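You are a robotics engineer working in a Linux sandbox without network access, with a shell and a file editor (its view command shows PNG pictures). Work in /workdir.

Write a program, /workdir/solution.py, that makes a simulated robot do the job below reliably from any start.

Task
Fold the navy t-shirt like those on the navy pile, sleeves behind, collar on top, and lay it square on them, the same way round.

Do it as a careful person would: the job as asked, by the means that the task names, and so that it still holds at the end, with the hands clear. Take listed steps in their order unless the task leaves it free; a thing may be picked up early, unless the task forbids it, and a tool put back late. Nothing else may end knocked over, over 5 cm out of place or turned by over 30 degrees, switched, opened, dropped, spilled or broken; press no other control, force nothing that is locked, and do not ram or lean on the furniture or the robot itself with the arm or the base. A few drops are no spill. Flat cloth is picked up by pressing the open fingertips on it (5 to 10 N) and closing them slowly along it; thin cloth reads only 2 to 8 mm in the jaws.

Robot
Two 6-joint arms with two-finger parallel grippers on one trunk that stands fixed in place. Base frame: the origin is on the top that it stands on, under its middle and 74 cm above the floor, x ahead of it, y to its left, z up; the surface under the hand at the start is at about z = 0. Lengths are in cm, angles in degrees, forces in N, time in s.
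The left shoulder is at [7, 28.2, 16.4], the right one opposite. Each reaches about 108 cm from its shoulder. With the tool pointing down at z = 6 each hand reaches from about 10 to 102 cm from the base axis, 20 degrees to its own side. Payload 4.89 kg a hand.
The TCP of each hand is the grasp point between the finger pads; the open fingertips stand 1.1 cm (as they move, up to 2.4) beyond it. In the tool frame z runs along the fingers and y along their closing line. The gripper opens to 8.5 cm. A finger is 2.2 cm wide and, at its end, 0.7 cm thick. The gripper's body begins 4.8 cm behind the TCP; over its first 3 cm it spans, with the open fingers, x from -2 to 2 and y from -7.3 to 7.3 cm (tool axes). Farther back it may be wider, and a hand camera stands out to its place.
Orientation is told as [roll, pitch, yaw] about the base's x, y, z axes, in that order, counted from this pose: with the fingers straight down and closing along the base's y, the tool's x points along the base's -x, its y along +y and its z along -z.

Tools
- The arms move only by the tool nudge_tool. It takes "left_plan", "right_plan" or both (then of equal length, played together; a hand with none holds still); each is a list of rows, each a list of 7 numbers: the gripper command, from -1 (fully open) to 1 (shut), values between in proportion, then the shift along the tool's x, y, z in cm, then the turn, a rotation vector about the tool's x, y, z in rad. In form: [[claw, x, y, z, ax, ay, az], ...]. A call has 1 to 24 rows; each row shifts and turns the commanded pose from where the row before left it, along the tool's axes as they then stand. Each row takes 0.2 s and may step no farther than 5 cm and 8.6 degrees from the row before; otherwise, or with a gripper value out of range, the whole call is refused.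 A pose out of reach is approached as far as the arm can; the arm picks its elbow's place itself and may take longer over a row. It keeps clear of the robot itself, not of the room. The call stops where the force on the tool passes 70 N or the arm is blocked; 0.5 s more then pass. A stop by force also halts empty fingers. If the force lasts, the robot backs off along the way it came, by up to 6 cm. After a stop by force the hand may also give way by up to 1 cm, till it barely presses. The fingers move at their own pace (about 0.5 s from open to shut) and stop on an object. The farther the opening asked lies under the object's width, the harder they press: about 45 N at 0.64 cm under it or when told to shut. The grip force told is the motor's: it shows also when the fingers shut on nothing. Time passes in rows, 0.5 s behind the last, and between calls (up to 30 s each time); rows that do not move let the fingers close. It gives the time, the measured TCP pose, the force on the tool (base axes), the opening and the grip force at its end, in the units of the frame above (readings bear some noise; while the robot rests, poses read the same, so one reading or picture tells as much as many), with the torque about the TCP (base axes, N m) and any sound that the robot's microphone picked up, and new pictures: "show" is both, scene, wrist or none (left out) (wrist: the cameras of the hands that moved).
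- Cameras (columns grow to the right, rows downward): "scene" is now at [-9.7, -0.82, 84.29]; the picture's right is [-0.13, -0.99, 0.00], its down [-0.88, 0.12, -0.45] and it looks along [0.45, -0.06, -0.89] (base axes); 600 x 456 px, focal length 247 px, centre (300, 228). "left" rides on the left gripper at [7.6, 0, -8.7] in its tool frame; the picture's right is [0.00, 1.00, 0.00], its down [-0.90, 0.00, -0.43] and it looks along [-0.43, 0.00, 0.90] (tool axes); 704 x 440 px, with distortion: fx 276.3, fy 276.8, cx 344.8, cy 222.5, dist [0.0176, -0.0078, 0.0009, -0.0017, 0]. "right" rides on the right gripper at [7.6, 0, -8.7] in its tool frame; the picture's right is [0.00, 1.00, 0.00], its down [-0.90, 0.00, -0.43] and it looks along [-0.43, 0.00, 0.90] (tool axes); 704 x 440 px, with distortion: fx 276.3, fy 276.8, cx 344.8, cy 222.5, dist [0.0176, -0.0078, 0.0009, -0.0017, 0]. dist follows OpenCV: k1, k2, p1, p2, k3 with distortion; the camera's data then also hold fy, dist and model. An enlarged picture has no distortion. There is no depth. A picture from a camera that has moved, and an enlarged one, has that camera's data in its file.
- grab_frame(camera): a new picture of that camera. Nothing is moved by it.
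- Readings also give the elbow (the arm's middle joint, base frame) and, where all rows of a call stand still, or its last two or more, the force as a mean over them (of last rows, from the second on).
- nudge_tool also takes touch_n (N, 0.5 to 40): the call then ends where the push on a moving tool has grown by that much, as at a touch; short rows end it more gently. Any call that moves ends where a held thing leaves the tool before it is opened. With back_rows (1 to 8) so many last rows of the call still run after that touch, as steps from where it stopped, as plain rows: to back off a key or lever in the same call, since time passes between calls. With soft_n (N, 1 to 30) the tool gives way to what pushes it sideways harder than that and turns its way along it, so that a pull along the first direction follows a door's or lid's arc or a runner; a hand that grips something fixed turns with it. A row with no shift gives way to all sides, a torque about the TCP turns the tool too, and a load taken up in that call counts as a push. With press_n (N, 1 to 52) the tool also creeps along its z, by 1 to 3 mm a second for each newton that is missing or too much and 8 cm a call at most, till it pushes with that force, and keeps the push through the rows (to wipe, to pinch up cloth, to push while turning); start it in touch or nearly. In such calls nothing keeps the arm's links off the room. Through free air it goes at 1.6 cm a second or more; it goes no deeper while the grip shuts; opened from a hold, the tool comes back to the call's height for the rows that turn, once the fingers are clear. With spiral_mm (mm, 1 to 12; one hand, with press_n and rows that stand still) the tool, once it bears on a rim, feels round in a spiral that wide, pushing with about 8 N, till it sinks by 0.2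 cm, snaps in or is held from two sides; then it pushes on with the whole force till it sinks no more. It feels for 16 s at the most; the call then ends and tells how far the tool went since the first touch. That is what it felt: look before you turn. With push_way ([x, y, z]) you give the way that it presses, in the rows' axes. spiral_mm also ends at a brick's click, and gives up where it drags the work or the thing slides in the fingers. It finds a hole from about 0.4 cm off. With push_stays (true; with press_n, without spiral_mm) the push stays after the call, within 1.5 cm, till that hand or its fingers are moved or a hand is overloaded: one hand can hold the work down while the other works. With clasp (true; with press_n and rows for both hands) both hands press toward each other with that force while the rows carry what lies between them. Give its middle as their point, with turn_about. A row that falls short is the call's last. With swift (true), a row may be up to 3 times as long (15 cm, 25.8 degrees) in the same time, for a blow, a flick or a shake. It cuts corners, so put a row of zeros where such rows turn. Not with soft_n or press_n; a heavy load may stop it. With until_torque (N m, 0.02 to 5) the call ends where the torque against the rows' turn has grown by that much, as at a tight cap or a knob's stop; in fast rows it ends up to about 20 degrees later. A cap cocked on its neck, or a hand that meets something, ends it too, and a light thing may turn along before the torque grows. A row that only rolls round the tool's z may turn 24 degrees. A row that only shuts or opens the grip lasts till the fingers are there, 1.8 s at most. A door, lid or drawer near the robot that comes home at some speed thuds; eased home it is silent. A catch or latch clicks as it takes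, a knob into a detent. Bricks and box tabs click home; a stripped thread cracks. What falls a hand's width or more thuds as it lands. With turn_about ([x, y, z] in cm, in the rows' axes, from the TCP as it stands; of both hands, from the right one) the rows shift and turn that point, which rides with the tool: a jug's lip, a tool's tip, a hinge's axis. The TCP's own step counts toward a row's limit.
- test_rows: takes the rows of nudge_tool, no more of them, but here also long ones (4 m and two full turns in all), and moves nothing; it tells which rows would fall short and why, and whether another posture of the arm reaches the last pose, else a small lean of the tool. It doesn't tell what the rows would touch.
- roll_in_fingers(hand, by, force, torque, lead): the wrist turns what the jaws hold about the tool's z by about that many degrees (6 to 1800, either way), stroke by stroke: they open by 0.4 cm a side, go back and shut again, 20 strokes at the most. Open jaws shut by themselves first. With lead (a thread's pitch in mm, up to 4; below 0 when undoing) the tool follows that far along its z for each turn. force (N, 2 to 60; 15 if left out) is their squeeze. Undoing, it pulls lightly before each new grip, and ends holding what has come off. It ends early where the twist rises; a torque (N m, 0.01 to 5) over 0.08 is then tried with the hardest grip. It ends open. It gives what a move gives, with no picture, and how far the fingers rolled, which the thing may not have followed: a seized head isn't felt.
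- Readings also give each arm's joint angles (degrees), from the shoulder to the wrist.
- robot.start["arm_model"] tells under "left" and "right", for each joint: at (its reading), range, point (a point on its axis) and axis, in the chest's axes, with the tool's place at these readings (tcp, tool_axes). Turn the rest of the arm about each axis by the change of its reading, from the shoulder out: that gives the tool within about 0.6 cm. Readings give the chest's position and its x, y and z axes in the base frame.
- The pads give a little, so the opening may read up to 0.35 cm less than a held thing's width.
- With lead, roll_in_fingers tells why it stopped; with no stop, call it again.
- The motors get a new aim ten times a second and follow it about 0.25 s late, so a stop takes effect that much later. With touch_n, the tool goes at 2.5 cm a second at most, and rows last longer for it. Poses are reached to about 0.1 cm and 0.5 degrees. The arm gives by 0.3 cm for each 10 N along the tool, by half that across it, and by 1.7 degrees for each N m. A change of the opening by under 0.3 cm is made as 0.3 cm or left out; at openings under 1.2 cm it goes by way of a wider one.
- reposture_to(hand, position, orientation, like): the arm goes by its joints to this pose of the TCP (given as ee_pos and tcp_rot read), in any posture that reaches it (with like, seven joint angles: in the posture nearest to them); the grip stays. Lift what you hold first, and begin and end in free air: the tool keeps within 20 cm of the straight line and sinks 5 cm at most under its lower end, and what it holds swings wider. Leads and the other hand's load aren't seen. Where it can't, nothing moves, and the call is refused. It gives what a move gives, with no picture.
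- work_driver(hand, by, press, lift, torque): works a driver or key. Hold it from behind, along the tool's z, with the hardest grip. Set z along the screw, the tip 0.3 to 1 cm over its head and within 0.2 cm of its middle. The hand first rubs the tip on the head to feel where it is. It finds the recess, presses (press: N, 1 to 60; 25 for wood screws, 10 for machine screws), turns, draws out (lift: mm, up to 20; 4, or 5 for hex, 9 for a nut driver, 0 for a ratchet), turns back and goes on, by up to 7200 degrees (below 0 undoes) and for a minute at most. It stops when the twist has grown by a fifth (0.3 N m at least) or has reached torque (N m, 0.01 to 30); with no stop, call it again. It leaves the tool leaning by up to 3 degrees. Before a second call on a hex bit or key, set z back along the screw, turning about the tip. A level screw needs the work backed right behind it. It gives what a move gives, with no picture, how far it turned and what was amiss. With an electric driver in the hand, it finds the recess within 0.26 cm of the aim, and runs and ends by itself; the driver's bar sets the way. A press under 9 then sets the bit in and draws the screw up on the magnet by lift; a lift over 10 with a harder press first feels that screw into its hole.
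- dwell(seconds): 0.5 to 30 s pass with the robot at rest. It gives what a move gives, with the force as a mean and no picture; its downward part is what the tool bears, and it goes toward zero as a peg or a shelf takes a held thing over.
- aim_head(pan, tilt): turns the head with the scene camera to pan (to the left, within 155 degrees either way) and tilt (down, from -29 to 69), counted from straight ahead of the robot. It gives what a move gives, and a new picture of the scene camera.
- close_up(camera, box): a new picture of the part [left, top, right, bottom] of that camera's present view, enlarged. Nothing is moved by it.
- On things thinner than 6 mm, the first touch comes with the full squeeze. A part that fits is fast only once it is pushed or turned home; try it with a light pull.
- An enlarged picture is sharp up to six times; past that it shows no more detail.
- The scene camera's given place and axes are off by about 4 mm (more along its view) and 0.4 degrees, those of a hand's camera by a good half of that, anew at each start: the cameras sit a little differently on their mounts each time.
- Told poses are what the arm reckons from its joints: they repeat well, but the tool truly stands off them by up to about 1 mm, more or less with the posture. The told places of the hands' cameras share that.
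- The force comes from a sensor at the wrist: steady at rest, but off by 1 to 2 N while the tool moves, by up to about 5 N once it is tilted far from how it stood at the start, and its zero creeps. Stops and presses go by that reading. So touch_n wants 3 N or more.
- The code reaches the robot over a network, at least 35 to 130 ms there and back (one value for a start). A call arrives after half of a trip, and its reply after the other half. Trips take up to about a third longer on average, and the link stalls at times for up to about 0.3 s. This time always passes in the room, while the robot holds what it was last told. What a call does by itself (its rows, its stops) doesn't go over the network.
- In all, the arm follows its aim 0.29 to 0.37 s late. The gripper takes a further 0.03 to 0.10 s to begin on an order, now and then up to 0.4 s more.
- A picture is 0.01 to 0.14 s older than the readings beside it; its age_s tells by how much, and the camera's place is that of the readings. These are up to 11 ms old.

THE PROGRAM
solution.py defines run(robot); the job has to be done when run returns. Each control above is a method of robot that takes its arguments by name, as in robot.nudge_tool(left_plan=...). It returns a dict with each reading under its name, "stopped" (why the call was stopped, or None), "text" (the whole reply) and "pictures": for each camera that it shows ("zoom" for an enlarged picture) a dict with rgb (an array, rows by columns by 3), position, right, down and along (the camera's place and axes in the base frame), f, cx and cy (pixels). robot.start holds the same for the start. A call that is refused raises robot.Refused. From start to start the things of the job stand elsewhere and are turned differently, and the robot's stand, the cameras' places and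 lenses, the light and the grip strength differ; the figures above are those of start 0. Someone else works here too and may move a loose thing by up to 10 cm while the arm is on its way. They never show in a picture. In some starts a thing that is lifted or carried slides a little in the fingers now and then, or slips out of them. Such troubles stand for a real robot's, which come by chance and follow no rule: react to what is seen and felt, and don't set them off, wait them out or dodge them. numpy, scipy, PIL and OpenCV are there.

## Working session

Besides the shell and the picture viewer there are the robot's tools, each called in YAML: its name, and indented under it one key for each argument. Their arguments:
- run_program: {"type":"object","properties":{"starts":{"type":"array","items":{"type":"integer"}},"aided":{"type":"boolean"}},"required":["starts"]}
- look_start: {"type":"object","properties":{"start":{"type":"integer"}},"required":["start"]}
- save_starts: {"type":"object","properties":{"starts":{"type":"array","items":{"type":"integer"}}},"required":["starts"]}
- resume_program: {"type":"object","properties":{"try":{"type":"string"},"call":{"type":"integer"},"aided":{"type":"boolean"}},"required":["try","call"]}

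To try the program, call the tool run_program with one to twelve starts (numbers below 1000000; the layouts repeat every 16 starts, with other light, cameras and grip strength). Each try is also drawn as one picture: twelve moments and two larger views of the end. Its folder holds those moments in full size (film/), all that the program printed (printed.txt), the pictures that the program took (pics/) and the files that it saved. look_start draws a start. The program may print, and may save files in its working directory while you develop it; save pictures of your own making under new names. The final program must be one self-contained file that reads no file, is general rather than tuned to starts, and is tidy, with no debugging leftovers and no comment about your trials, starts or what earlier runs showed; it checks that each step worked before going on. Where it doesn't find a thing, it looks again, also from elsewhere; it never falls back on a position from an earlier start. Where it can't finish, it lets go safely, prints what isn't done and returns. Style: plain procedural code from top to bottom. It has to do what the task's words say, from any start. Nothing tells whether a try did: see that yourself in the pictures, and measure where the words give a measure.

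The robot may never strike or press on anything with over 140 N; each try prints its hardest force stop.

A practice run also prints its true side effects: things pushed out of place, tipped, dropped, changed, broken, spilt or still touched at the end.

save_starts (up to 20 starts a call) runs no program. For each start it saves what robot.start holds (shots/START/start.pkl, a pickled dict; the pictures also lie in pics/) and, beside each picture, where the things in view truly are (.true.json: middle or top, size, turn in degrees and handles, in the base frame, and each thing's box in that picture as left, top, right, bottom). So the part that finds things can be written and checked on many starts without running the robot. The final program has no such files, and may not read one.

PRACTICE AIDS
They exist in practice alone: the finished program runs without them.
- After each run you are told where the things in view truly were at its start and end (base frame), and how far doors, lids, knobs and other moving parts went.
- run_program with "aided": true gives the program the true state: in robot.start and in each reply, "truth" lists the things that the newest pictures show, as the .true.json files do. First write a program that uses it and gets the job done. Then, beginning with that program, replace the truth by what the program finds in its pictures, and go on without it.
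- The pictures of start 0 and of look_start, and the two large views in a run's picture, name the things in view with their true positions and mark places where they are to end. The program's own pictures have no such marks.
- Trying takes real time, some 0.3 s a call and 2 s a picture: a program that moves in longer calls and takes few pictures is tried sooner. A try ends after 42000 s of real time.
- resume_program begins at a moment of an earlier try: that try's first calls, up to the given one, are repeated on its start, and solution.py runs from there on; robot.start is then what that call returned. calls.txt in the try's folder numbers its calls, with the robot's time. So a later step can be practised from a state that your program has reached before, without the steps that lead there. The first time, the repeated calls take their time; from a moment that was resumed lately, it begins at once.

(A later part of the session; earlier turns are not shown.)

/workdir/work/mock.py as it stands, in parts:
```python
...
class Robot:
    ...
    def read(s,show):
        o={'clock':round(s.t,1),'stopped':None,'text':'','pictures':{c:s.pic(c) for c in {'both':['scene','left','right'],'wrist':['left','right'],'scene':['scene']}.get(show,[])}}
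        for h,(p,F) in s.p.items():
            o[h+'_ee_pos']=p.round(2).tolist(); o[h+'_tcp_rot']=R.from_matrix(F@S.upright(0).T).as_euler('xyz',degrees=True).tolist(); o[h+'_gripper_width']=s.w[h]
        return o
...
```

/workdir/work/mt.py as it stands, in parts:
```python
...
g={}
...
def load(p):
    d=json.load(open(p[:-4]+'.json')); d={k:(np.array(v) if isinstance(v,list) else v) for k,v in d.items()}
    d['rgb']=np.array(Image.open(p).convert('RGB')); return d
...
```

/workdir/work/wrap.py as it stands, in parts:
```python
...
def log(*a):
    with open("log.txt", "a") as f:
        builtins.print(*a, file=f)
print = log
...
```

View /workdir/work/v.png

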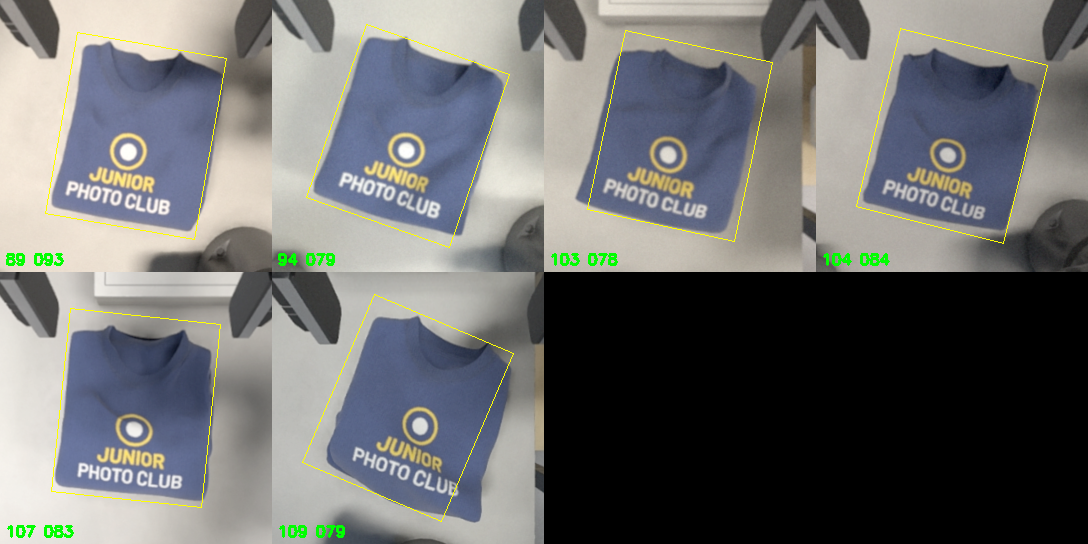

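```bash
cd /workdir; cat > work/hg.py <<'E'
import glob,re,ast,numpy as np
rows=[]
for f in sorted(glob.glob('runs/0[2-9]*_start*/log.txt')):
    L=open(f).read().split('\n')
    h=[i for i,l in enumerate(L) if l.startswith('hang')]
    if not h: continue
    i=h[0]; p=[l for l in L[:i] if l.startswith('pinch')]
    if not p: continue
    w=lambda l:[float(x) for x in re.search(r'w=([\d.]+),([\d.]+)',l).groups()]
    la=[l for l in L[i:] if l.startswith('laid')]
    sp=[l for l in L[:i] if l.startswith('TRUE spun')]
    hem=''
    if sp:
        d=ast.literal_eval(sp[-1][10:]); oc=np.array(d['own_corners']); hem=np.round(oc[:2,0]-d['neck'][0],1)
    sh=[l for l in L[:i] if l.startswith('shape')]
    rows.append((f.split('/')[1],w(p[-1]),w(L[i]),w(la[0]) if la else None,hem,len(p),[l[:40] for l in L if l.startswith(('final','Not'))]))
print(len(rows))
for r in rows:
    if min(r[2]+(r[3] or []))<0.66 or max(np.subtract(r[1],r[3] or r[2]))>0.17: print(*r)
H=np.array([r[4] for r in rows if len(r[4]) and r[0]>'030']); print(np.percentile(H,[1,10,50,90,99],axis=0))
P=np.array([r[1]+r[2] for r in rows if r[0]>'030']); print(np.percentile(P,[1,10,50,90,99],axis=0))
E
python3 work/hg.py; echo; grep -h -B1 -A0 '^spin' runs/0[3-5]*/log.txt | grep shape | awk '{print $(NF-5),$(NF-4),$(NF-3),$(NF-2),$(NF-1),$NF}' | tr -d '[]' | python3 -c "
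import sys,numpy as np
R=[]
for l in sys.stdin:
    v=[float(x) for x in l.split()][-5:]; R.append(v)
R=np.array(R); print(len(R)); print(np.percentile(np.c_[R,R[:,3]-R[:,2]],[0,1,5,50,95,99,100],axis=0).round(2))"
```

```text
166
020_start7 [0.63, 0.63] [0.59, 0.59] [0.49, 0.53] [4.8 4.6] 4 ['final 81.9 4.6 4.5', 'Not done: the t-shirt does not lie squar']
021_start7 [0.45, 0.8] [0.45, 0.73] [0.38, 0.66] [4.  3.2] 4 ['final 90.0 0.8 2.3', 'Not done: the t-shirt does not lie squar']
022_start12 [0.77, 0.77] [0.64, 0.72] [0.67, 0.77] [1.6 3.6] 4 ['final 0.5 0.3']
023_start2 [0.76, 0.79] [0.72, 0.79] [0.6, 0.79] [4.3 3.5] 4 ['final 0.7 0.2']
025_start12 [0.8, 0.72] [0.77, 0.67] [0.67, 0.51] [2.8 4.7] 4 ['final 1.7 1.4']
025_start3 [1.0, 0.68] [0.97, 0.57] [0.92, 0.49] [4.1 4.8] 4 ['final 0.9 0.8']
026_start3 [1.0, 0.92] [0.97, 0.84] [0.84, 0.73] [4.1 3.3] 4 ["Not done: the t-shirt's collar does not "]
026_start6 [0.68, 0.72] [0.64, 0.64] [0.64, 0.64] [3.9 4.2] 4 ['final 2.4 2.3']
026_start7 [0.66, 0.73] [0.63, 0.66] [0.56, 0.56] [3.2 4.3] 4 ['final 0.7 0.3']
027_start3 [1.08, 0.84] [0.97, 0.81] [0.89, 0.81] [2.7 3.2] 4 ['final 1.1 0.8']
031_start7 [0.59, 0.84] [0.45, 0.8] [0.38, 0.8] [4. 4.] 4 ['final 0.9 0.5']
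045_start70 [0.76, 0.76] [0.68, 0.72] [0.48, 0.6] [4.2 3.8] 4 ['final 1.2 0.8']
054_start109 [0.75, 0.81] [0.44, 0.75] [0.4, 0.75] [4.4 3.7] 4 ['final 3.3 1.9', 'Not done: the t-shirt does not lie squar']
[[-0.325 -0.075]
 [ 2.1    1.95 ]
 [ 2.75   2.85 ]
 [ 4.     4.   ]
 [ 4.525  4.6  ]]
[[0.6875 0.7175 0.4475 0.6775]
 [0.79   0.76   0.755  0.72  ]
 [0.85   0.84   0.83   0.795 ]
 [0.96   0.88   0.915  0.83  ]
 [1.0175 0.99   0.9775 0.925 ]]

70
[[23.1  19.3   9.24 11.14  0.87  0.5 ]
 [23.17 19.37  9.99 11.27  0.88  0.51]
 [23.4  19.44 10.48 11.44  0.88  0.68]
 [23.95 20.2  10.76 11.74  0.9   0.98]
 [24.66 20.96 11.1  12.08  0.92  1.19]
 [24.83 21.16 11.2  12.26  0.92  1.64]
 [24.9  21.3  11.29 12.3   0.92  2.32]]
```

```bash
cd /workdir; python3 - <<'E'
from PIL import Image
fs=['runs/054_start108/pics/052_left.png','runs/054_start109/pics/051_left.png','runs/054_start109/pics/057_left.png','runs/054_start109/pics/061_left.png']
W=Image.new('RGB',(1408,880))
for i,f in enumerate(fs): W.paste(Image.open(f),(704*(i%2),440*(i//2)))
W.save('work/v.png')
E
```

```text
(no output)
```

View /workdir/work/v.png

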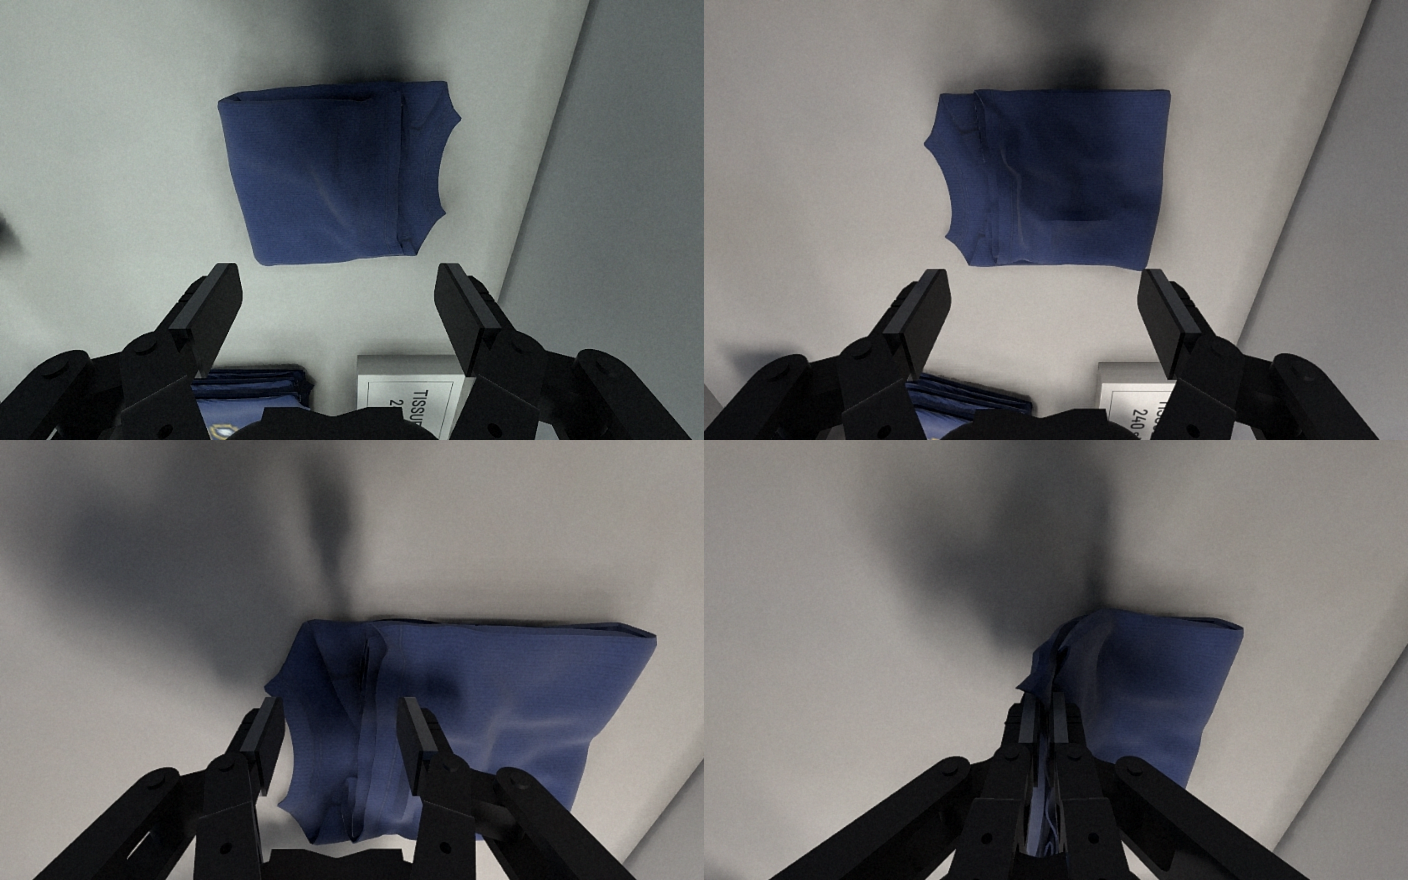

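```bash
cd /workdir; cat > work/hg2.py <<'E'
import glob,re,ast,numpy as np
for f in sorted(glob.glob('runs/0[3-9]*_start*/log.txt')):
    L=open(f).read().split('\n')
    h=[i for i,l in enumerate(L) if l.startswith('hang')]
    if not h: continue
    i=h[0]; p=[l for l in L[:i] if l.startswith('pinch')]
    w=lambda l:[float(x) for x in re.search(r'w=([\d.]+),([\d.]+)',l).groups()]
    sp=[l for l in L[:i] if l.startswith('TRUE spun')]; pk=[l for l in L[:i] if l.startswith('TRUE packet')]; st=[l for l in L[:i] if l.startswith('TRUE strip')]
    if not (sp and pk and st and p): continue
    d=ast.literal_eval(pk[-1][12:]); oc=np.array(d['own_corners']); hem=np.round(d['neck'][0]-oc[:2,0],1)
    s=ast.literal_eval(st[-1][11:]); hl=[l for l in L if l.startswith('hem [')][-1]
    la=[l for l in L[i:] if l.startswith('laid')]
    e=[l for l in L if l.startswith('TRUE end')]
    print(f.split('/')[1][:12].ljust(12),hem,'neck',s['neck'][0],d['neck'][0],hl[4:10],w(p[-1]),w(L[i]),w(la[0]) if la else None, ast.literal_eval(e[0][9:])['top_z'] if e else '')
E
python3 work/hg2.py | tail -n 82
```

```text
031_start1   [2.3 2.6] neck 58.0 57.9 [59.4  [0.75, 0.75] [0.75, 0.75] [0.75, 0.75] 9.9
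031_start10  [2.6 2.4] neck 58.0 57.9 [59.   [0.84, 0.84] [0.81, 0.81] [0.81, 0.81] 9.4
031_start12  [3.4 3.2] neck 58.1 57.8 [59.5  [0.88, 0.77] [0.83, 0.77] [0.8, 0.77] 9.3
031_start13  [3.  2.6] neck 58.0 57.7 [59.2  [0.85, 0.85] [0.82, 0.82] [0.75, 0.82] 10.0
031_start15  [1.5 2.1] neck 57.7 58.0 [59.2  [0.96, 0.84] [0.87, 0.81] [0.84, 0.81] 9.7
031_start2   [2.8 2.8] neck 58.0 57.8 [59.2  [0.84, 0.84] [0.84, 0.79] [0.79, 0.79] 9.6
031_start29  [2.9 3.3] neck 58.0 58.3 [59.   [0.83, 0.83] [0.79, 0.76] [0.79, 0.76] 9.6
031_start5   [1.1 2.7] neck 57.9 58.4 [59.4  [0.92, 0.84] [0.84, 0.81] [0.76, 0.76] 9.8
031_start7   [4.1 4. ] neck 58.1 58.3 [59.1  [0.59, 0.84] [0.45, 0.8] [0.38, 0.8] 10.3
031_start8   [3.3 3.4] neck 57.6 58.0 [58.5  [0.92, 0.79] [0.89, 0.76] [0.84, 0.79] 9.6
031_start9   [2.2 2.2] neck 57.9 58.0 [59.4  [0.8, 0.84] [0.76, 0.76] [0.72, 0.8] 9.4
040_start0   [3.3 2.6] neck 58.0 58.3 [59.   [0.85, 0.81] [0.81, 0.76] [0.81, 0.81] 10.1
040_start11  [4.4 4.2] neck 57.9 59.0 [59.2  [0.92, 0.84] [0.88, 0.8] [0.84, 0.84] 9.8
040_start12  [4.2 3.8] neck 58.2 57.7 [59.6  [0.8, 0.72] [0.77, 0.67] [0.77, 0.72] 9.5
040_start13  [3.8 2.6] neck 58.1 58.1 [59.3  [0.82, 0.82] [0.82, 0.82] [0.82, 0.82] 10.3
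040_start14  [3.6 3.8] neck 58.0 58.0 [58.8  [0.87, 0.84] [0.84, 0.81] [0.84, 0.81] 9.7
040_start15  [2.2 2.9] neck 57.7 58.6 [59.1  [0.81, 0.84] [0.75, 0.81] [0.72, 0.81] 9.8
040_start29  [2.9 3. ] neck 57.7 58.0 [58.8  [0.72, 0.72] [0.68, 0.68] [0.68, 0.72] 9.6
040_start3   [3.  4.4] neck 57.7 57.9 [58.9  [1.0, 0.92] [0.97, 0.84] [0.92, 0.89] 10.3
040_start4   [3.1 3. ] neck 58.0 58.0 [59.2  [0.89, 0.84] [0.84, 0.81] [0.84, 0.84] 9.4
040_start5   [2.2 2.4] neck 57.8 58.2 [59.2  [1.01, 0.87] [0.92, 0.81] [0.87, 0.76] 10.2
040_start8   [1.8 1.4] neck 57.9 57.9 [58.9  [0.84, 0.84] [0.84, 0.79] [0.79, 0.79] 9.9
044_start40  [1.9 1.8] neck 57.7 57.8 [59.5  [0.85, 0.85] [0.85, 0.8] [0.8, 0.75] 9.9
044_start42  [3.1 3.3] neck 58.0 58.3 [58.9  [0.96, 0.87] [0.87, 0.84] [0.87, 0.87] 9.6
044_start44  [2.5 3.3] neck 57.8 58.0 [58.7  [1.04, 0.88] [0.97, 0.8] [0.97, 0.88] 9.9
044_start45  [2.9 4.1] neck 58.1 59.4 [58.9  [0.84, 0.84] [0.8, 0.8] [0.8, 0.8] 9.9
044_start47  [2.9 3.1] neck 58.0 58.0 [58.8  [0.87, 0.87] [0.84, 0.81] [0.81, 0.81] 9.7
044_start48  [2.3 2.8] neck 58.2 58.2 [59.5  [0.96, 0.88] [0.92, 0.8] [0.84, 0.8] 9.8
044_start49  [2.9 4.2] neck 58.0 58.4 [58.6  [0.84, 0.84] [0.84, 0.8] [0.76, 0.8] 9.8
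044_start52  [3.1 3.1] neck 58.0 58.5 [59.3  [0.95, 0.88] [0.92, 0.83] [0.92, 0.92] 9.8
044_start53  [2.8 2.8] neck 57.9 58.0 [58.9  [0.88, 0.8] [0.83, 0.71] [0.8, 0.71] 9.8
044_start54  [3.5 3.7] neck 57.7 57.5 [58.3  [0.76, 0.76] [0.72, 0.72] [0.72, 0.72] 10.1
044_start55  [3.  2.5] neck 58.2 58.1 [59.4  [0.84, 0.71] [0.8, 0.71] [0.71, 0.67] 9.7
044_start57  [2.2 3.6] neck 57.6 57.6 [59.2  [0.82, 0.82] [0.82, 0.79] [0.79, 0.79] 9.7
045_start56  [2.2 2.8] neck 57.8 57.7 [59.   [0.88, 0.81] [0.83, 0.75] [0.75, 0.75] 9.7
045_start58  [4.  2.1] neck 57.8 57.8 [58.8  [0.86, 0.86] [0.86, 0.74] [0.82, 0.74] 9.7
045_start59  [2.9 2.4] neck 58.0 58.0 [59.6  [0.92, 0.87] [0.87, 0.84] [0.84, 0.84] 9.4
045_start61  [2.6 3.3] neck 58.1 59.3 [59.5  [0.88, 0.79] [0.85, 0.79] [0.85, 0.79] 9.6
045_start62  [1.7 2.5] neck 57.8 58.4 [59.4  [0.84, 0.75] [0.75, 0.72] [0.72, 0.72] 10.0
045_start63  [3.4 5. ] neck 57.9 58.2 [59.   [0.86, 0.86] [0.86, 0.83] [0.86, 0.94] 9.8
045_start66  [3.5 3.6] neck 58.0 58.1 [58.9  [0.96, 0.79] [0.91, 0.77] [0.89, 0.77] 10.2
045_start67  [2.3 1.8] neck 57.9 57.7 [59.3  [0.88, 0.84] [0.84, 0.8] [0.84, 0.76] 10.0
045_start68  [3.4 3.8] neck 57.9 58.1 [59.1  [1.0, 0.88] [0.96, 0.85] [0.88, 0.85] 10.8
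045_start69  [2.5 2.3] neck 58.0 58.0 [59.1  [0.85, 0.82] [0.82, 0.75] [0.82, 0.75] 10.4
045_start70  [3.9 4.1] neck 57.8 58.1 [59. 1 [0.76, 0.76] [0.68, 0.72] [0.48, 0.6] 9.9
045_start71  [3.  2.5] neck 58.0 57.9 [58.9  [0.85, 0.85] [0.85, 0.75] [0.85, 0.85] 9.7
051_start72  [2.7 2.7] neck 58.1 58.2 [58.8  [0.88, 0.8] [0.85, 0.8] [0.75, 0.8] 
051_start73  [2.8 2.7] neck 57.9 58.1 [59.1  [0.88, 0.88] [0.85, 0.79] [0.85, 0.85] 
051_start74  [2.3 3.2] neck 58.1 58.4 [59.6  [0.88, 0.84] [0.84, 0.8] [0.84, 0.8] 11.4
051_start76  [2.2 2.1] neck 58.1 57.9 [59.7  [0.81, 0.81] [0.81, 0.76] [0.76, 0.76] 9.5
051_start77  [1.5 1.5] neck 58.1 57.9 [59.7  [0.91, 0.88] [0.88, 0.83] [0.8, 0.83] 
051_start78  [2.3 2.5] neck 57.9 58.1 [59.1  [0.83, 0.9] [0.8, 0.8] [0.8, 0.83] 
051_start79  [3.2 2.4] neck 57.8 57.9 [58.8  [0.83, 0.81] [0.81, 0.75] [0.81, 0.75] 9.8
051_start80  [4.1 4.4] neck 57.9 58.2 [58.7  [0.89, 0.82] [0.79, 0.79] [0.76, 0.79] 9.9
051_start81  [2.  3.1] neck 58.0 58.4 [59.1  [0.8, 0.76] [0.8, 0.76] [0.84, 0.76] 9.6
051_start83  [2.5 2. ] neck 57.9 57.9 [59.3  [0.79, 0.76] [0.79, 0.72] [0.79, 0.72] 
051_start84  [4.6 4.5] neck 57.9 57.9 [58.7  [0.8, 0.8] [0.8, 0.8] [0.71, 0.8] 
051_start85  [2.9 2.3] neck 57.9 58.0 [59.1  [0.87, 0.84] [0.81, 0.81] [0.81, 0.81] 
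053_start100 [2.7 2.4] neck 57.9 58.1 [59.4  [0.83, 0.73] [0.81, 0.73] [0.75, 0.73] 9.6
053_start101 [3.6 4.3] neck 57.8 58.5 [58.9  [0.79, 0.76] [0.76, 0.72] [0.72, 0.72] 
053_start86  [2.9 2.9] neck 57.8 57.9 [58.9  [0.83, 0.8] [0.8, 0.77] [0.8, 0.77] 9.5
053_start87  [3.9 3.9] neck 58.1 58.4 [59.2  [0.84, 0.78] [0.84, 0.78] [0.81, 0.78] 9.9
053_start88  [3.4 2.8] neck 57.8 57.8 [58.8  [0.79, 0.77] [0.79, 0.72] [0.77, 0.77] 9.4
053_start90  [3.3 2.1] neck 58.0 58.3 [59.1  [0.95, 0.83] [0.92, 0.8] [0.88, 0.8] 9.6
053_start91  [3.1 3.7] neck 58.0 58.3 [58.9  [0.84, 0.81] [0.81, 0.75] [0.81, 0.75] 10.2
053_start93  [2.4 2.8] neck 58.2 58.6 [60.   [0.86, 0.79] [0.83, 0.76] [0.83, 0.76] 9.6
053_start94  [3.9 3.5] neck 57.8 58.1 [58.6  [0.87, 0.84] [0.84, 0.8] [0.8, 0.84] 
053_start95  [2.7 3. ] neck 57.9 58.2 [59.3  [0.96, 0.9] [0.9, 0.83] [0.9, 0.9] 9.5
053_start99  [2.7 3.2] neck 58.0 58.1 [59.   [0.81, 0.75] [0.81, 0.73] [0.75, 0.75] 
054_start103 [3.6 3.9] neck 58.0 58.0 [58.9  [0.88, 0.8] [0.83, 0.77] [0.83, 0.8] 10.0
054_start104 [2.7 2.2] neck 57.7 57.7 [59.1  [0.8, 0.84] [0.8, 0.8] [0.8, 0.8] 10.0
054_start107 [4.1 3.8] neck 58.1 58.0 [58.7  [0.76, 0.8] [0.76, 0.8] [0.8, 0.8] 10.2
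054_start108 [4.3 3.9] neck 58.0 58.2 [58.9  [1.0, 1.2] [1.0, 1.15] [0.96, 1.12] 10.1
054_start109 [4.5 3.8] neck 58.0 58.2 [58.6  [0.75, 0.81] [0.44, 0.75] [0.4, 0.75] 11.1
054_start89  [2.7 3.4] neck 57.9 58.1 [59.2  [0.88, 0.84] [0.84, 0.8] [0.8, 0.84] 9.5
054_start94  [4.  4.2] neck 57.8 58.3 [58.7  [0.87, 0.87] [0.84, 0.8] [0.8, 0.84] 10.6
```

```bash
cd /workdir; cat > work/ce.py <<'E'
import sys, json, glob, numpy as np, cv2, pickle
sys.path.insert(0,'work')
from mt import load, Pool, g
def one(f):
    d=json.load(open(f[:-4]+'.json')); pos=np.array(d['position']); r=np.array(d['right'])
    if 'left' in f and 28<pos[2]<32 and abs(r[0])>0.99: kind,z,th='packet',0.5,0.3
    elif 'right' in f and 37.5<pos[2]<40 and abs(r[1])>0.99 and pos[1]<-15: kind,z,th='pile',4.4,1.3
    else: return None
    p=load(f)
    if kind=='packet': ray=p['along']+0.16*p['down']
    else: ray=p['along']+0.16*p['down']
    spot=pos-ray*((pos[2]-z)/ray[2])
    line=g['outline_near'](p,z,spot,th)
    if line is None or not 300<g['area'](line)<560: return None
    return f,kind,line
if __name__=='__main__':
    fs=sorted(f for f in glob.glob('runs/0[3-5]*_start*/pics/*.png') if 'scene' not in f and not f.split('/')[-1].startswith('000'))
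    with Pool(2) as P: R=[r for r in P.map(one,fs,chunksize=20) if r]
    pickle.dump(R,open('work/ce.pkl','wb')); print(len(R))
E
python3 work/ce.py; cat > work/ce2.py <<'E'
import sys,pickle,numpy as np,cv2
sys.path.insert(0,'work')
from mt import g
unit=g['unit']
R=pickle.load(open('work/ce.pkl','rb')); out={'packet':[], 'pile':[]}
for f,kind,line in R:
    if kind=='pile' and int(f.split('/')[-1][:3])>66: continue
    middle,heading,length,width=g['rectangle'](line,0)
    along,across=(line-middle)@unit(heading),(line-middle)@unit(heading+90)
    ends=[np.mean(way*along[(way*along>0)&(abs(across)<0.42*width)]) for way in (1,-1)]
    pts=line[:,:2].astype(np.float32); hull=cv2.convexHull(pts)
    depth=np.array([cv2.pointPolygonTest(hull,(float(x),float(y)),True) for x,y in pts])
    hol=[depth[(way*along>0)&(abs(across)<0.2*width)].mean() for way in (1,-1)]
    hs=[depth[(way*across>0)&(abs(along)<0.2*length)].mean() for way in (1,-1)]
    out[kind].append((f,ends[1]-ends[0],hol[0],hol[1],max(hs),length,width))
for k,v in out.items():
    A=np.array([x[1:] for x in v]); print(k,len(A))
    print(' old',np.percentile(abs(A[:,0]),[0,1,5,50]).round(2),' new',np.percentile(abs(A[:,1]-A[:,2]),[0,1,5,50]).round(2),'max',np.percentile(A[:,1:3].max(1),[0,1,5,50]).round(2),'min',np.percentile(A[:,1:3].min(1),[50,95,99,100]).round(2),'side',np.percentile(A[:,3],[50,95,100]).round(2))
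    for x in v:
        if x[1]*(x[2]-x[3])<0 or abs(x[2]-x[3])<0.7: print('  ',x[0],np.round(x[1:],2))
E
python3 work/ce2.py
```

```text
458
packet 155
 old [0.36 0.54 0.62 0.92]  new [0.38 0.86 0.94 1.08] max [0.95 0.98 1.03 1.14] min [0.06 0.13 0.15 5.5 ] side [0.33 0.62 6.13]
   runs/044_start49/pics/074_left.png [-0.55  5.88  5.5   6.13 30.07 26.44]
pile 196
 old [0.42 0.43 0.45 0.52]  new [0.57 0.63 0.68 0.77] max [0.6  0.69 0.74 0.83] min [0.06 0.07 0.07 0.08] side [0.1  0.11 1.43]
   runs/031_start9/pics/002_right.png [ 0.6   0.74  0.06  0.09 22.1  18.32]
   runs/040_start3/pics/001_right.png [ 0.54  0.72  0.06  0.1  22.48 18.74]
   runs/040_start8/pics/056_right.png [ 0.54  0.64  0.06  0.09 22.05 18.44]
   runs/044_start47/pics/001_right.png [ 0.47  0.77  0.08  0.1  22.35 18.7 ]
   runs/051_start74/pics/001_right.png [ 0.47  0.7   0.06  0.08 22.2  18.61]
   runs/051_start78/pics/002_right.png [ 0.49  0.74  0.06  0.1  22.06 18.45]
   runs/051_start81/pics/002_right.png [ 0.44  0.75  0.07  0.09 21.85 18.15]
   runs/051_start81/pics/055_right.png [ 0.43  0.7   0.07  0.09 21.85 18.15]
   runs/053_start101/pics/058_right.png [ 0.42  0.69  0.06  0.1  22.2  18.71]
   runs/053_start88/pics/002_right.png [ 0.47  0.73  0.06  0.11 21.82 18.33]
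   runs/053_start88/pics/058_right.png [ 0.42  0.74  0.07  0.1  21.83 18.34]
   runs/053_start90/pics/002_right.png [ 0.48  0.75  0.06  0.09 22.42 18.72]
   runs/053_start95/pics/002_right.png [ 1.12  0.6   0.03  1.43 21.92 17.76]
   runs/054_start107/pics/002_right.png [ 0.56  0.73  0.06  0.09 21.72 17.9 ]
```

```bash
cd /workdir; python3 - <<'E'
import sys,pickle,numpy as np,cv2
sys.path.insert(0,'work')
from mt import *
R=pickle.load(open('work/ce.pkl','rb'))
print([r[0] for r in R if '054_start108' in r[0]])
o={}; exec(open('work/src_053.py').read(),o)
tiles=[]
for f in ('runs/053_start95/pics/001_right.png','runs/053_start95/pics/002_right.png'):
    p=load(f); spot=np.array([27,-26.,0])
    v=g['top_view'](p,4.4,spot,24); m=g['navy_mask'](v,1.3); m0=o['navy_mask'](v,1.3)
    tiles.append(np.concatenate([v,np.dstack([m*255,g['navy_pixels'](v)*120,m0*255])],1))
Image.fromarray(np.concatenate(tiles,0).astype(np.uint8)).resize((1100,1100)).save('work/v.png')
E
head -5 runs/053_start95/log.txt
```

```text
['runs/054_start108/pics/001_right.png', 'runs/054_start108/pics/002_right.png', 'runs/054_start108/pics/052_left.png', 'runs/054_start108/pics/053_right.png', 'runs/054_start108/pics/076_right.png', 'runs/054_start108/pics/077_right.png', 'runs/054_start108/pics/085_right.png', 'runs/054_start108/pics/086_right.png', 'runs/054_start108/pics/094_right.png', 'runs/054_start108/pics/095_right.png']
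34 {}
shape [ 27.1 -25.6   0. ] 3.3 22.2 18.0 [6.87 7.93] 0.744
height 5.2 print 36.4 [-6.2  0.4  0. ]
shirt [37.4 12.2  0. ] 0.25 1578
flaps [ 7.1 15.9]
```

View /workdir/work/v.png

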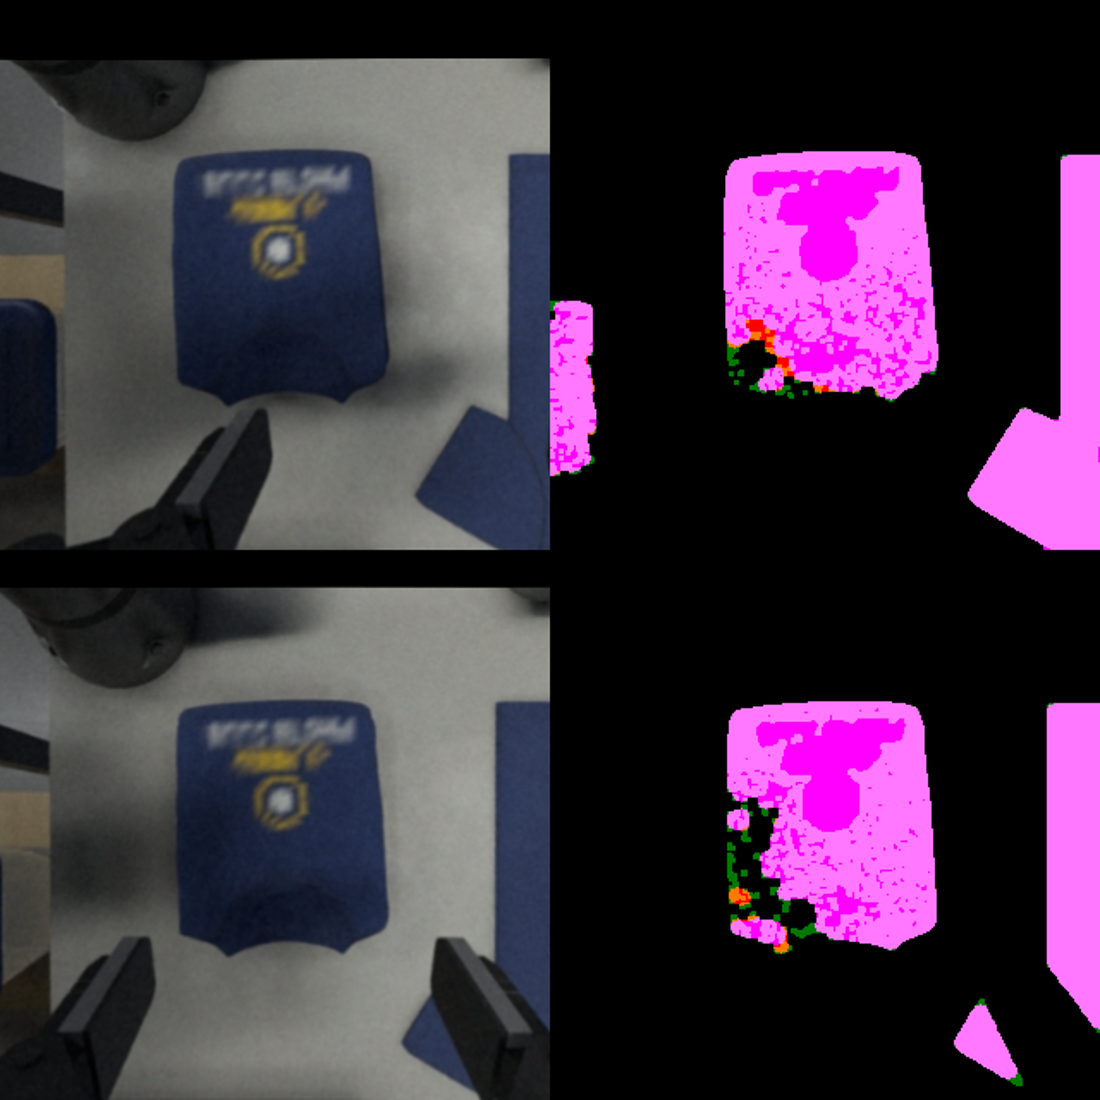

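```bash
cd /workdir; cat > work/cs.py <<'E'
import sys,pickle,numpy as np,cv2
sys.path.insert(0,'work')
from mt import *
R=pickle.load(open('work/ce.pkl','rb'))
def one(x):
    f,kind,line=x
    p=load(f); spot=g['centroid'](line); z=4.4 if kind=='pile' else 0.5
    v=g['top_view'](p,z,spot,24); r,gg,b=g['colours'](v)
    hull=cv2.convexHull(((line[:,1::-1]-spot[1::-1]+24)/0.15).astype(np.int32)); m=np.zeros(r.shape,np.uint8); cv2.fillPoly(m,[hull],1)
    m=cv2.erode(m,np.ones((25,25),np.uint8))>0
    pr=cv2.dilate(((r>0.45)|(r>b)).astype(np.uint8),np.ones((9,9),np.uint8))>0
    m&=~pr
    if m.sum()<500: return None
    return f,kind,np.percentile((b/r)[m],[1,50,99]),np.percentile((b/gg)[m],[1,50,99]),np.percentile((gg/r)[m],[1,50,99]),np.percentile(b[m],[1,50,99]),[(~c)[m].mean() for c in (b>1.38*r,b>1.28*gg,gg<1.33*r,b<2.4*r)]
if __name__=='__main__':
    with Pool(2) as P: Q=[q for q in P.map(one,R,chunksize=10) if q]
    for kind in ('pile','packet'):
        S=[q for q in Q if q[1]==kind]
        for k,n in ((2,'b/r'),(3,'b/g'),(4,'g/r'),(5,'b')):
            A=np.array([q[k] for q in S]); print(kind,n,'lo',np.percentile(A[:,0],[0,2,50]).round(2),'mid',np.percentile(A[:,1],[0,50,100]).round(2),'hi',np.percentile(A[:,2],[50,98,100]).round(2))
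    for q in sorted(Q,key=lambda q:-max(q[6]))[:14]: print(q[0],q[1],np.round(q[6],2),q[2].round(2),q[3].round(2),q[4].round(2),q[5].round(2))
E
python3 work/cs.py
```

```text
pile b/r lo [1.15 1.54 1.78] mid [1.74 2.   2.15] hi [2.11 2.44 2.47]
pile b/g lo [1.11 1.39 1.5 ] mid [1.51 1.61 1.69] hi [1.67 1.8  1.85]
pile g/r lo [1.05 1.11 1.18] mid [1.15 1.23 1.28] hi [1.28 1.37 1.42]
pile b lo [0.13 0.19 0.34] mid [0.31 0.51 0.65] hi [0.64 0.7  0.71]
packet b/r lo [1.08 1.47 1.6 ] mid [1.61 1.82 1.95] hi [2.07 2.38 2.4 ]
packet b/g lo [1.05 1.34 1.42] mid [1.43 1.54 1.59] hi [1.65 1.79 1.87]
packet g/r lo [1.   1.09 1.12] mid [1.12 1.18 1.23] hi [1.26 1.35 1.36]
packet b lo [0.1  0.16 0.26] mid [0.34 0.45 0.55] hi [0.6  0.64 0.7 ]
runs/054_start101/pics/002_right.png pile [0.   0.   0.16 0.02] [1.87 2.1  2.45] [1.53 1.65 1.8 ] [1.2  1.28 1.42] [0.21 0.31 0.59]
runs/053_start101/pics/002_right.png pile [0.   0.   0.16 0.02] [1.87 2.1  2.45] [1.52 1.65 1.8 ] [1.2  1.28 1.42] [0.21 0.31 0.59]
runs/053_start95/pics/002_right.png pile [0.   0.   0.13 0.02] [1.89 2.13 2.46] [1.55 1.67 1.81] [1.18 1.28 1.42] [0.31 0.46 0.58]
runs/044_start49/pics/074_left.png packet [0.09 0.09 0.   0.  ] [1.08 1.72 2.12] [1.05 1.49 1.72] [1.   1.15 1.27] [0.1  0.43 0.7 ]
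runs/051_start80/pics/002_right.png pile [0.   0.   0.09 0.  ] [1.9  2.15 2.37] [1.55 1.67 1.77] [1.21 1.28 1.37] [0.32 0.45 0.58]
runs/053_start95/pics/057_right.png pile [0.   0.   0.08 0.01] [1.83 2.08 2.43] [1.52 1.65 1.8 ] [1.18 1.26 1.4 ] [0.27 0.43 0.56]
runs/051_start73/pics/002_right.png pile [0.   0.   0.05 0.03] [1.88 2.13 2.47] [1.56 1.68 1.82] [1.2  1.27 1.37] [0.3  0.46 0.59]
runs/044_start40/pics/057_right.png pile [0.   0.   0.04 0.  ] [1.82 2.06 2.3 ] [1.5  1.63 1.73] [1.19 1.26 1.37] [0.24 0.45 0.58]
runs/044_start40/pics/002_right.png pile [0.   0.   0.04 0.  ] [1.82 2.06 2.29] [1.51 1.63 1.73] [1.19 1.26 1.37] [0.25 0.49 0.63]
runs/044_start48/pics/043_left.png packet [0.   0.   0.04 0.  ] [1.72 1.95 2.34] [1.47 1.59 1.75] [1.16 1.23 1.36] [0.25 0.37 0.55]
runs/051_start85/pics/054_right.png pile [0.   0.   0.04 0.  ] [1.89 2.12 2.3 ] [1.55 1.66 1.75] [1.2  1.27 1.35] [0.32 0.41 0.54]
runs/045_start68/pics/054_right.png pile [0.   0.   0.03 0.01] [1.88 2.13 2.41] [1.56 1.68 1.8 ] [1.21 1.27 1.35] [0.27 0.41 0.54]
runs/044_start53/pics/002_right.png pile [0.   0.   0.03 0.  ] [1.87 2.07 2.29] [1.53 1.64 1.72] [1.21 1.27 1.34] [0.27 0.42 0.6 ]
runs/051_start77/pics/052_right.png pile [0.   0.   0.03 0.  ] [1.86 2.09 2.26] [1.53 1.65 1.72] [1.2  1.27 1.35] [0.41 0.51 0.6 ]
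```

```bash
cd /workdir; cp work/src.py work/src_054.py; sed -i 's/(g < 1.33 \* r) \& (b < 2.4 \* r)/(g < 1.42 * r) \& (b < 2.6 * r)/' work/src.py; grep -n "1.42" work/src.py; sed -i "s#work/src_053.py#work/src_054.py#" work/mo.py; python3 work/mo.py | tail -n 12;  python3 - <<'E'
import pickle, json, numpy as np
R=pickle.load(open('work/mo.pkl','rb'))
W=[r for r in R if 'scene' not in r[0] and r[1]!='none']
K=[]
for r in W:
    d=json.load(open(r[0][:-4]+'.json'))
    if d['position'][2]>30.5: K.append((round(float(r[1]),1),r[0],round(r[2]),round(r[3]),d['position']))
print(len(K),np.percentile([k[0] for k in K],[50,90,99]))
for k in sorted(K,reverse=True)[:12]: print(k)
E
```

```text
229:    mask = ((b > 1.38 * r) & (b > 1.28 * g) & (g < 1.42 * r) & (b < 2.6 * r)).astype(np.uint8)
('runs/049_start68/pics/075_left.png', np.float64(2.818244134208389), 497.56501910448605, 505.27126531361864)
('runs/050_start68/pics/075_left.png', np.float64(2.818244134208389), 497.56501910448605, 505.27126531361864)
('runs/052_start74/pics/074_left.png', np.float64(2.8022312538404135), 516.0937496423649, 524.0700034189231)
('runs/044_start40/pics/057_right.png', np.float64(2.7041634565979913), 470.92501258849825, 475.1212614154838)
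('runs/045_start68/pics/080_right.png', np.float64(2.7041634565979913), 595.755018253335, 599.4450166511642)
('runs/040_start29/pics/085_left.png', np.float64(2.670674072214723), 474.44624761104205, 483.7274961805233)
('runs/051_start80/pics/070_right.png', np.float64(2.670674072214723), 610.1662607574326, 619.6612658214326)
('runs/045_start68/pics/073_left.png', np.float64(2.6196373794859498), 498.003754105559, 505.03499938486675)
[]
runs/044_start53/pics/000_scene.png [[1519.0, 38.0, -7.0], [163.0, 35.0, -46.0]] [[1519.0, 38.0, -7.0], [185.0, 36.0, -47.0]]
runs/054_start101/pics/000_scene.png [[1453.0, 36.0, -7.0]] [[1453.0, 36.0, -7.0]]
runs/054_start94/pics/000_scene.png [[1441.0, 36.0, 12.0], [398.0, 24.0, -22.0], [155.0, 32.0, -59.0]] [[1441.0, 36.0, 12.0], [398.0, 24.0, -22.0], [159.0, 32.0, -59.0]]
568 [0.    0.4   2.033]
(3.9, 'runs/053_start95/pics/001_right.png', 441, 458, [28.9, -15.0, 38.96])
(3.2, 'runs/040_start8/pics/085_right.png', 571, 581, [24.38, -23.69, 38.89])
(2.7, 'runs/045_start68/pics/080_right.png', 596, 599, [27.74, -33.72, 38.92])
(2.7, 'runs/044_start40/pics/057_right.png', 471, 475, [24.3, -22.72, 38.9])
(2.2, 'runs/054_start108/pics/052_left.png', 447, 456, [47.05, 15.19, 30.73])
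(2.1, 'runs/047_start68/pics/080_right.png', 595, 599, [28.98, -31.65, 39.0])
(2.0, 'runs/053_start95/pics/002_right.png', 446, 453, [26.94, -25.02, 38.93])
(1.8, 'runs/051_start85/pics/045_left.png', 412, 418, [47.86, 0.99, 30.75])
(1.7, 'runs/054_start104/pics/084_right.png', 509, 512, [23.95, -23.49, 38.91])
(1.7, 'runs/049_start68/pics/080_right.png', 595, 599, [29.01, -31.58, 38.96])
(1.4, 'runs/054_start102/pics/003_left.png', 1546, 1548, [22.98, 12.24, 48.03])
(1.4, 'runs/051_start73/pics/060_left.png', 433, 438, [47.54, 21.14, 30.78])
```

```bash
cd /workdir; python3 - <<'E'
import sys,pickle,numpy as np,cv2
sys.path.insert(0,'work')
from mt import *
o={}; exec(open('work/src_054.py').read(),o)
tiles=[]
for f in '053_start95/pics/001_right 040_start8/pics/085_right 045_start68/pics/080_right 044_start40/pics/057_right 054_start108/pics/052_left 053_start95/pics/002_right 051_start85/pics/045_left 054_start104/pics/084_right 054_start102/pics/003_left 051_start73/pics/060_left'.split():
    p=load('runs/'+f+'.png'); pos=p['position']; z=4.4 if 'right' in f else .5
    ray=p['along']+0.16*p['down']; spot=pos-ray*((pos[2]-z)/ray[2])
    v=g['top_view'](p,z,spot,27); th=1.3 if 'right' in f else .3; m=g['navy_mask'](v,th); m0=o['navy_mask'](v,th)
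    tiles.append(np.concatenate([v,np.dstack([m*255,g['navy_pixels'](v)*120,m0*255])],1))
tiles=[cv2.resize(t,(560,280),interpolation=cv2.INTER_AREA) for t in tiles]+[np.zeros((280,560,3))]*2
Image.fromarray(np.concatenate([np.concatenate(tiles[k:k+3],1) for k in range(0,12,3)],0).astype(np.uint8)).save('work/v.png')
E
```

```text
(no output)
```

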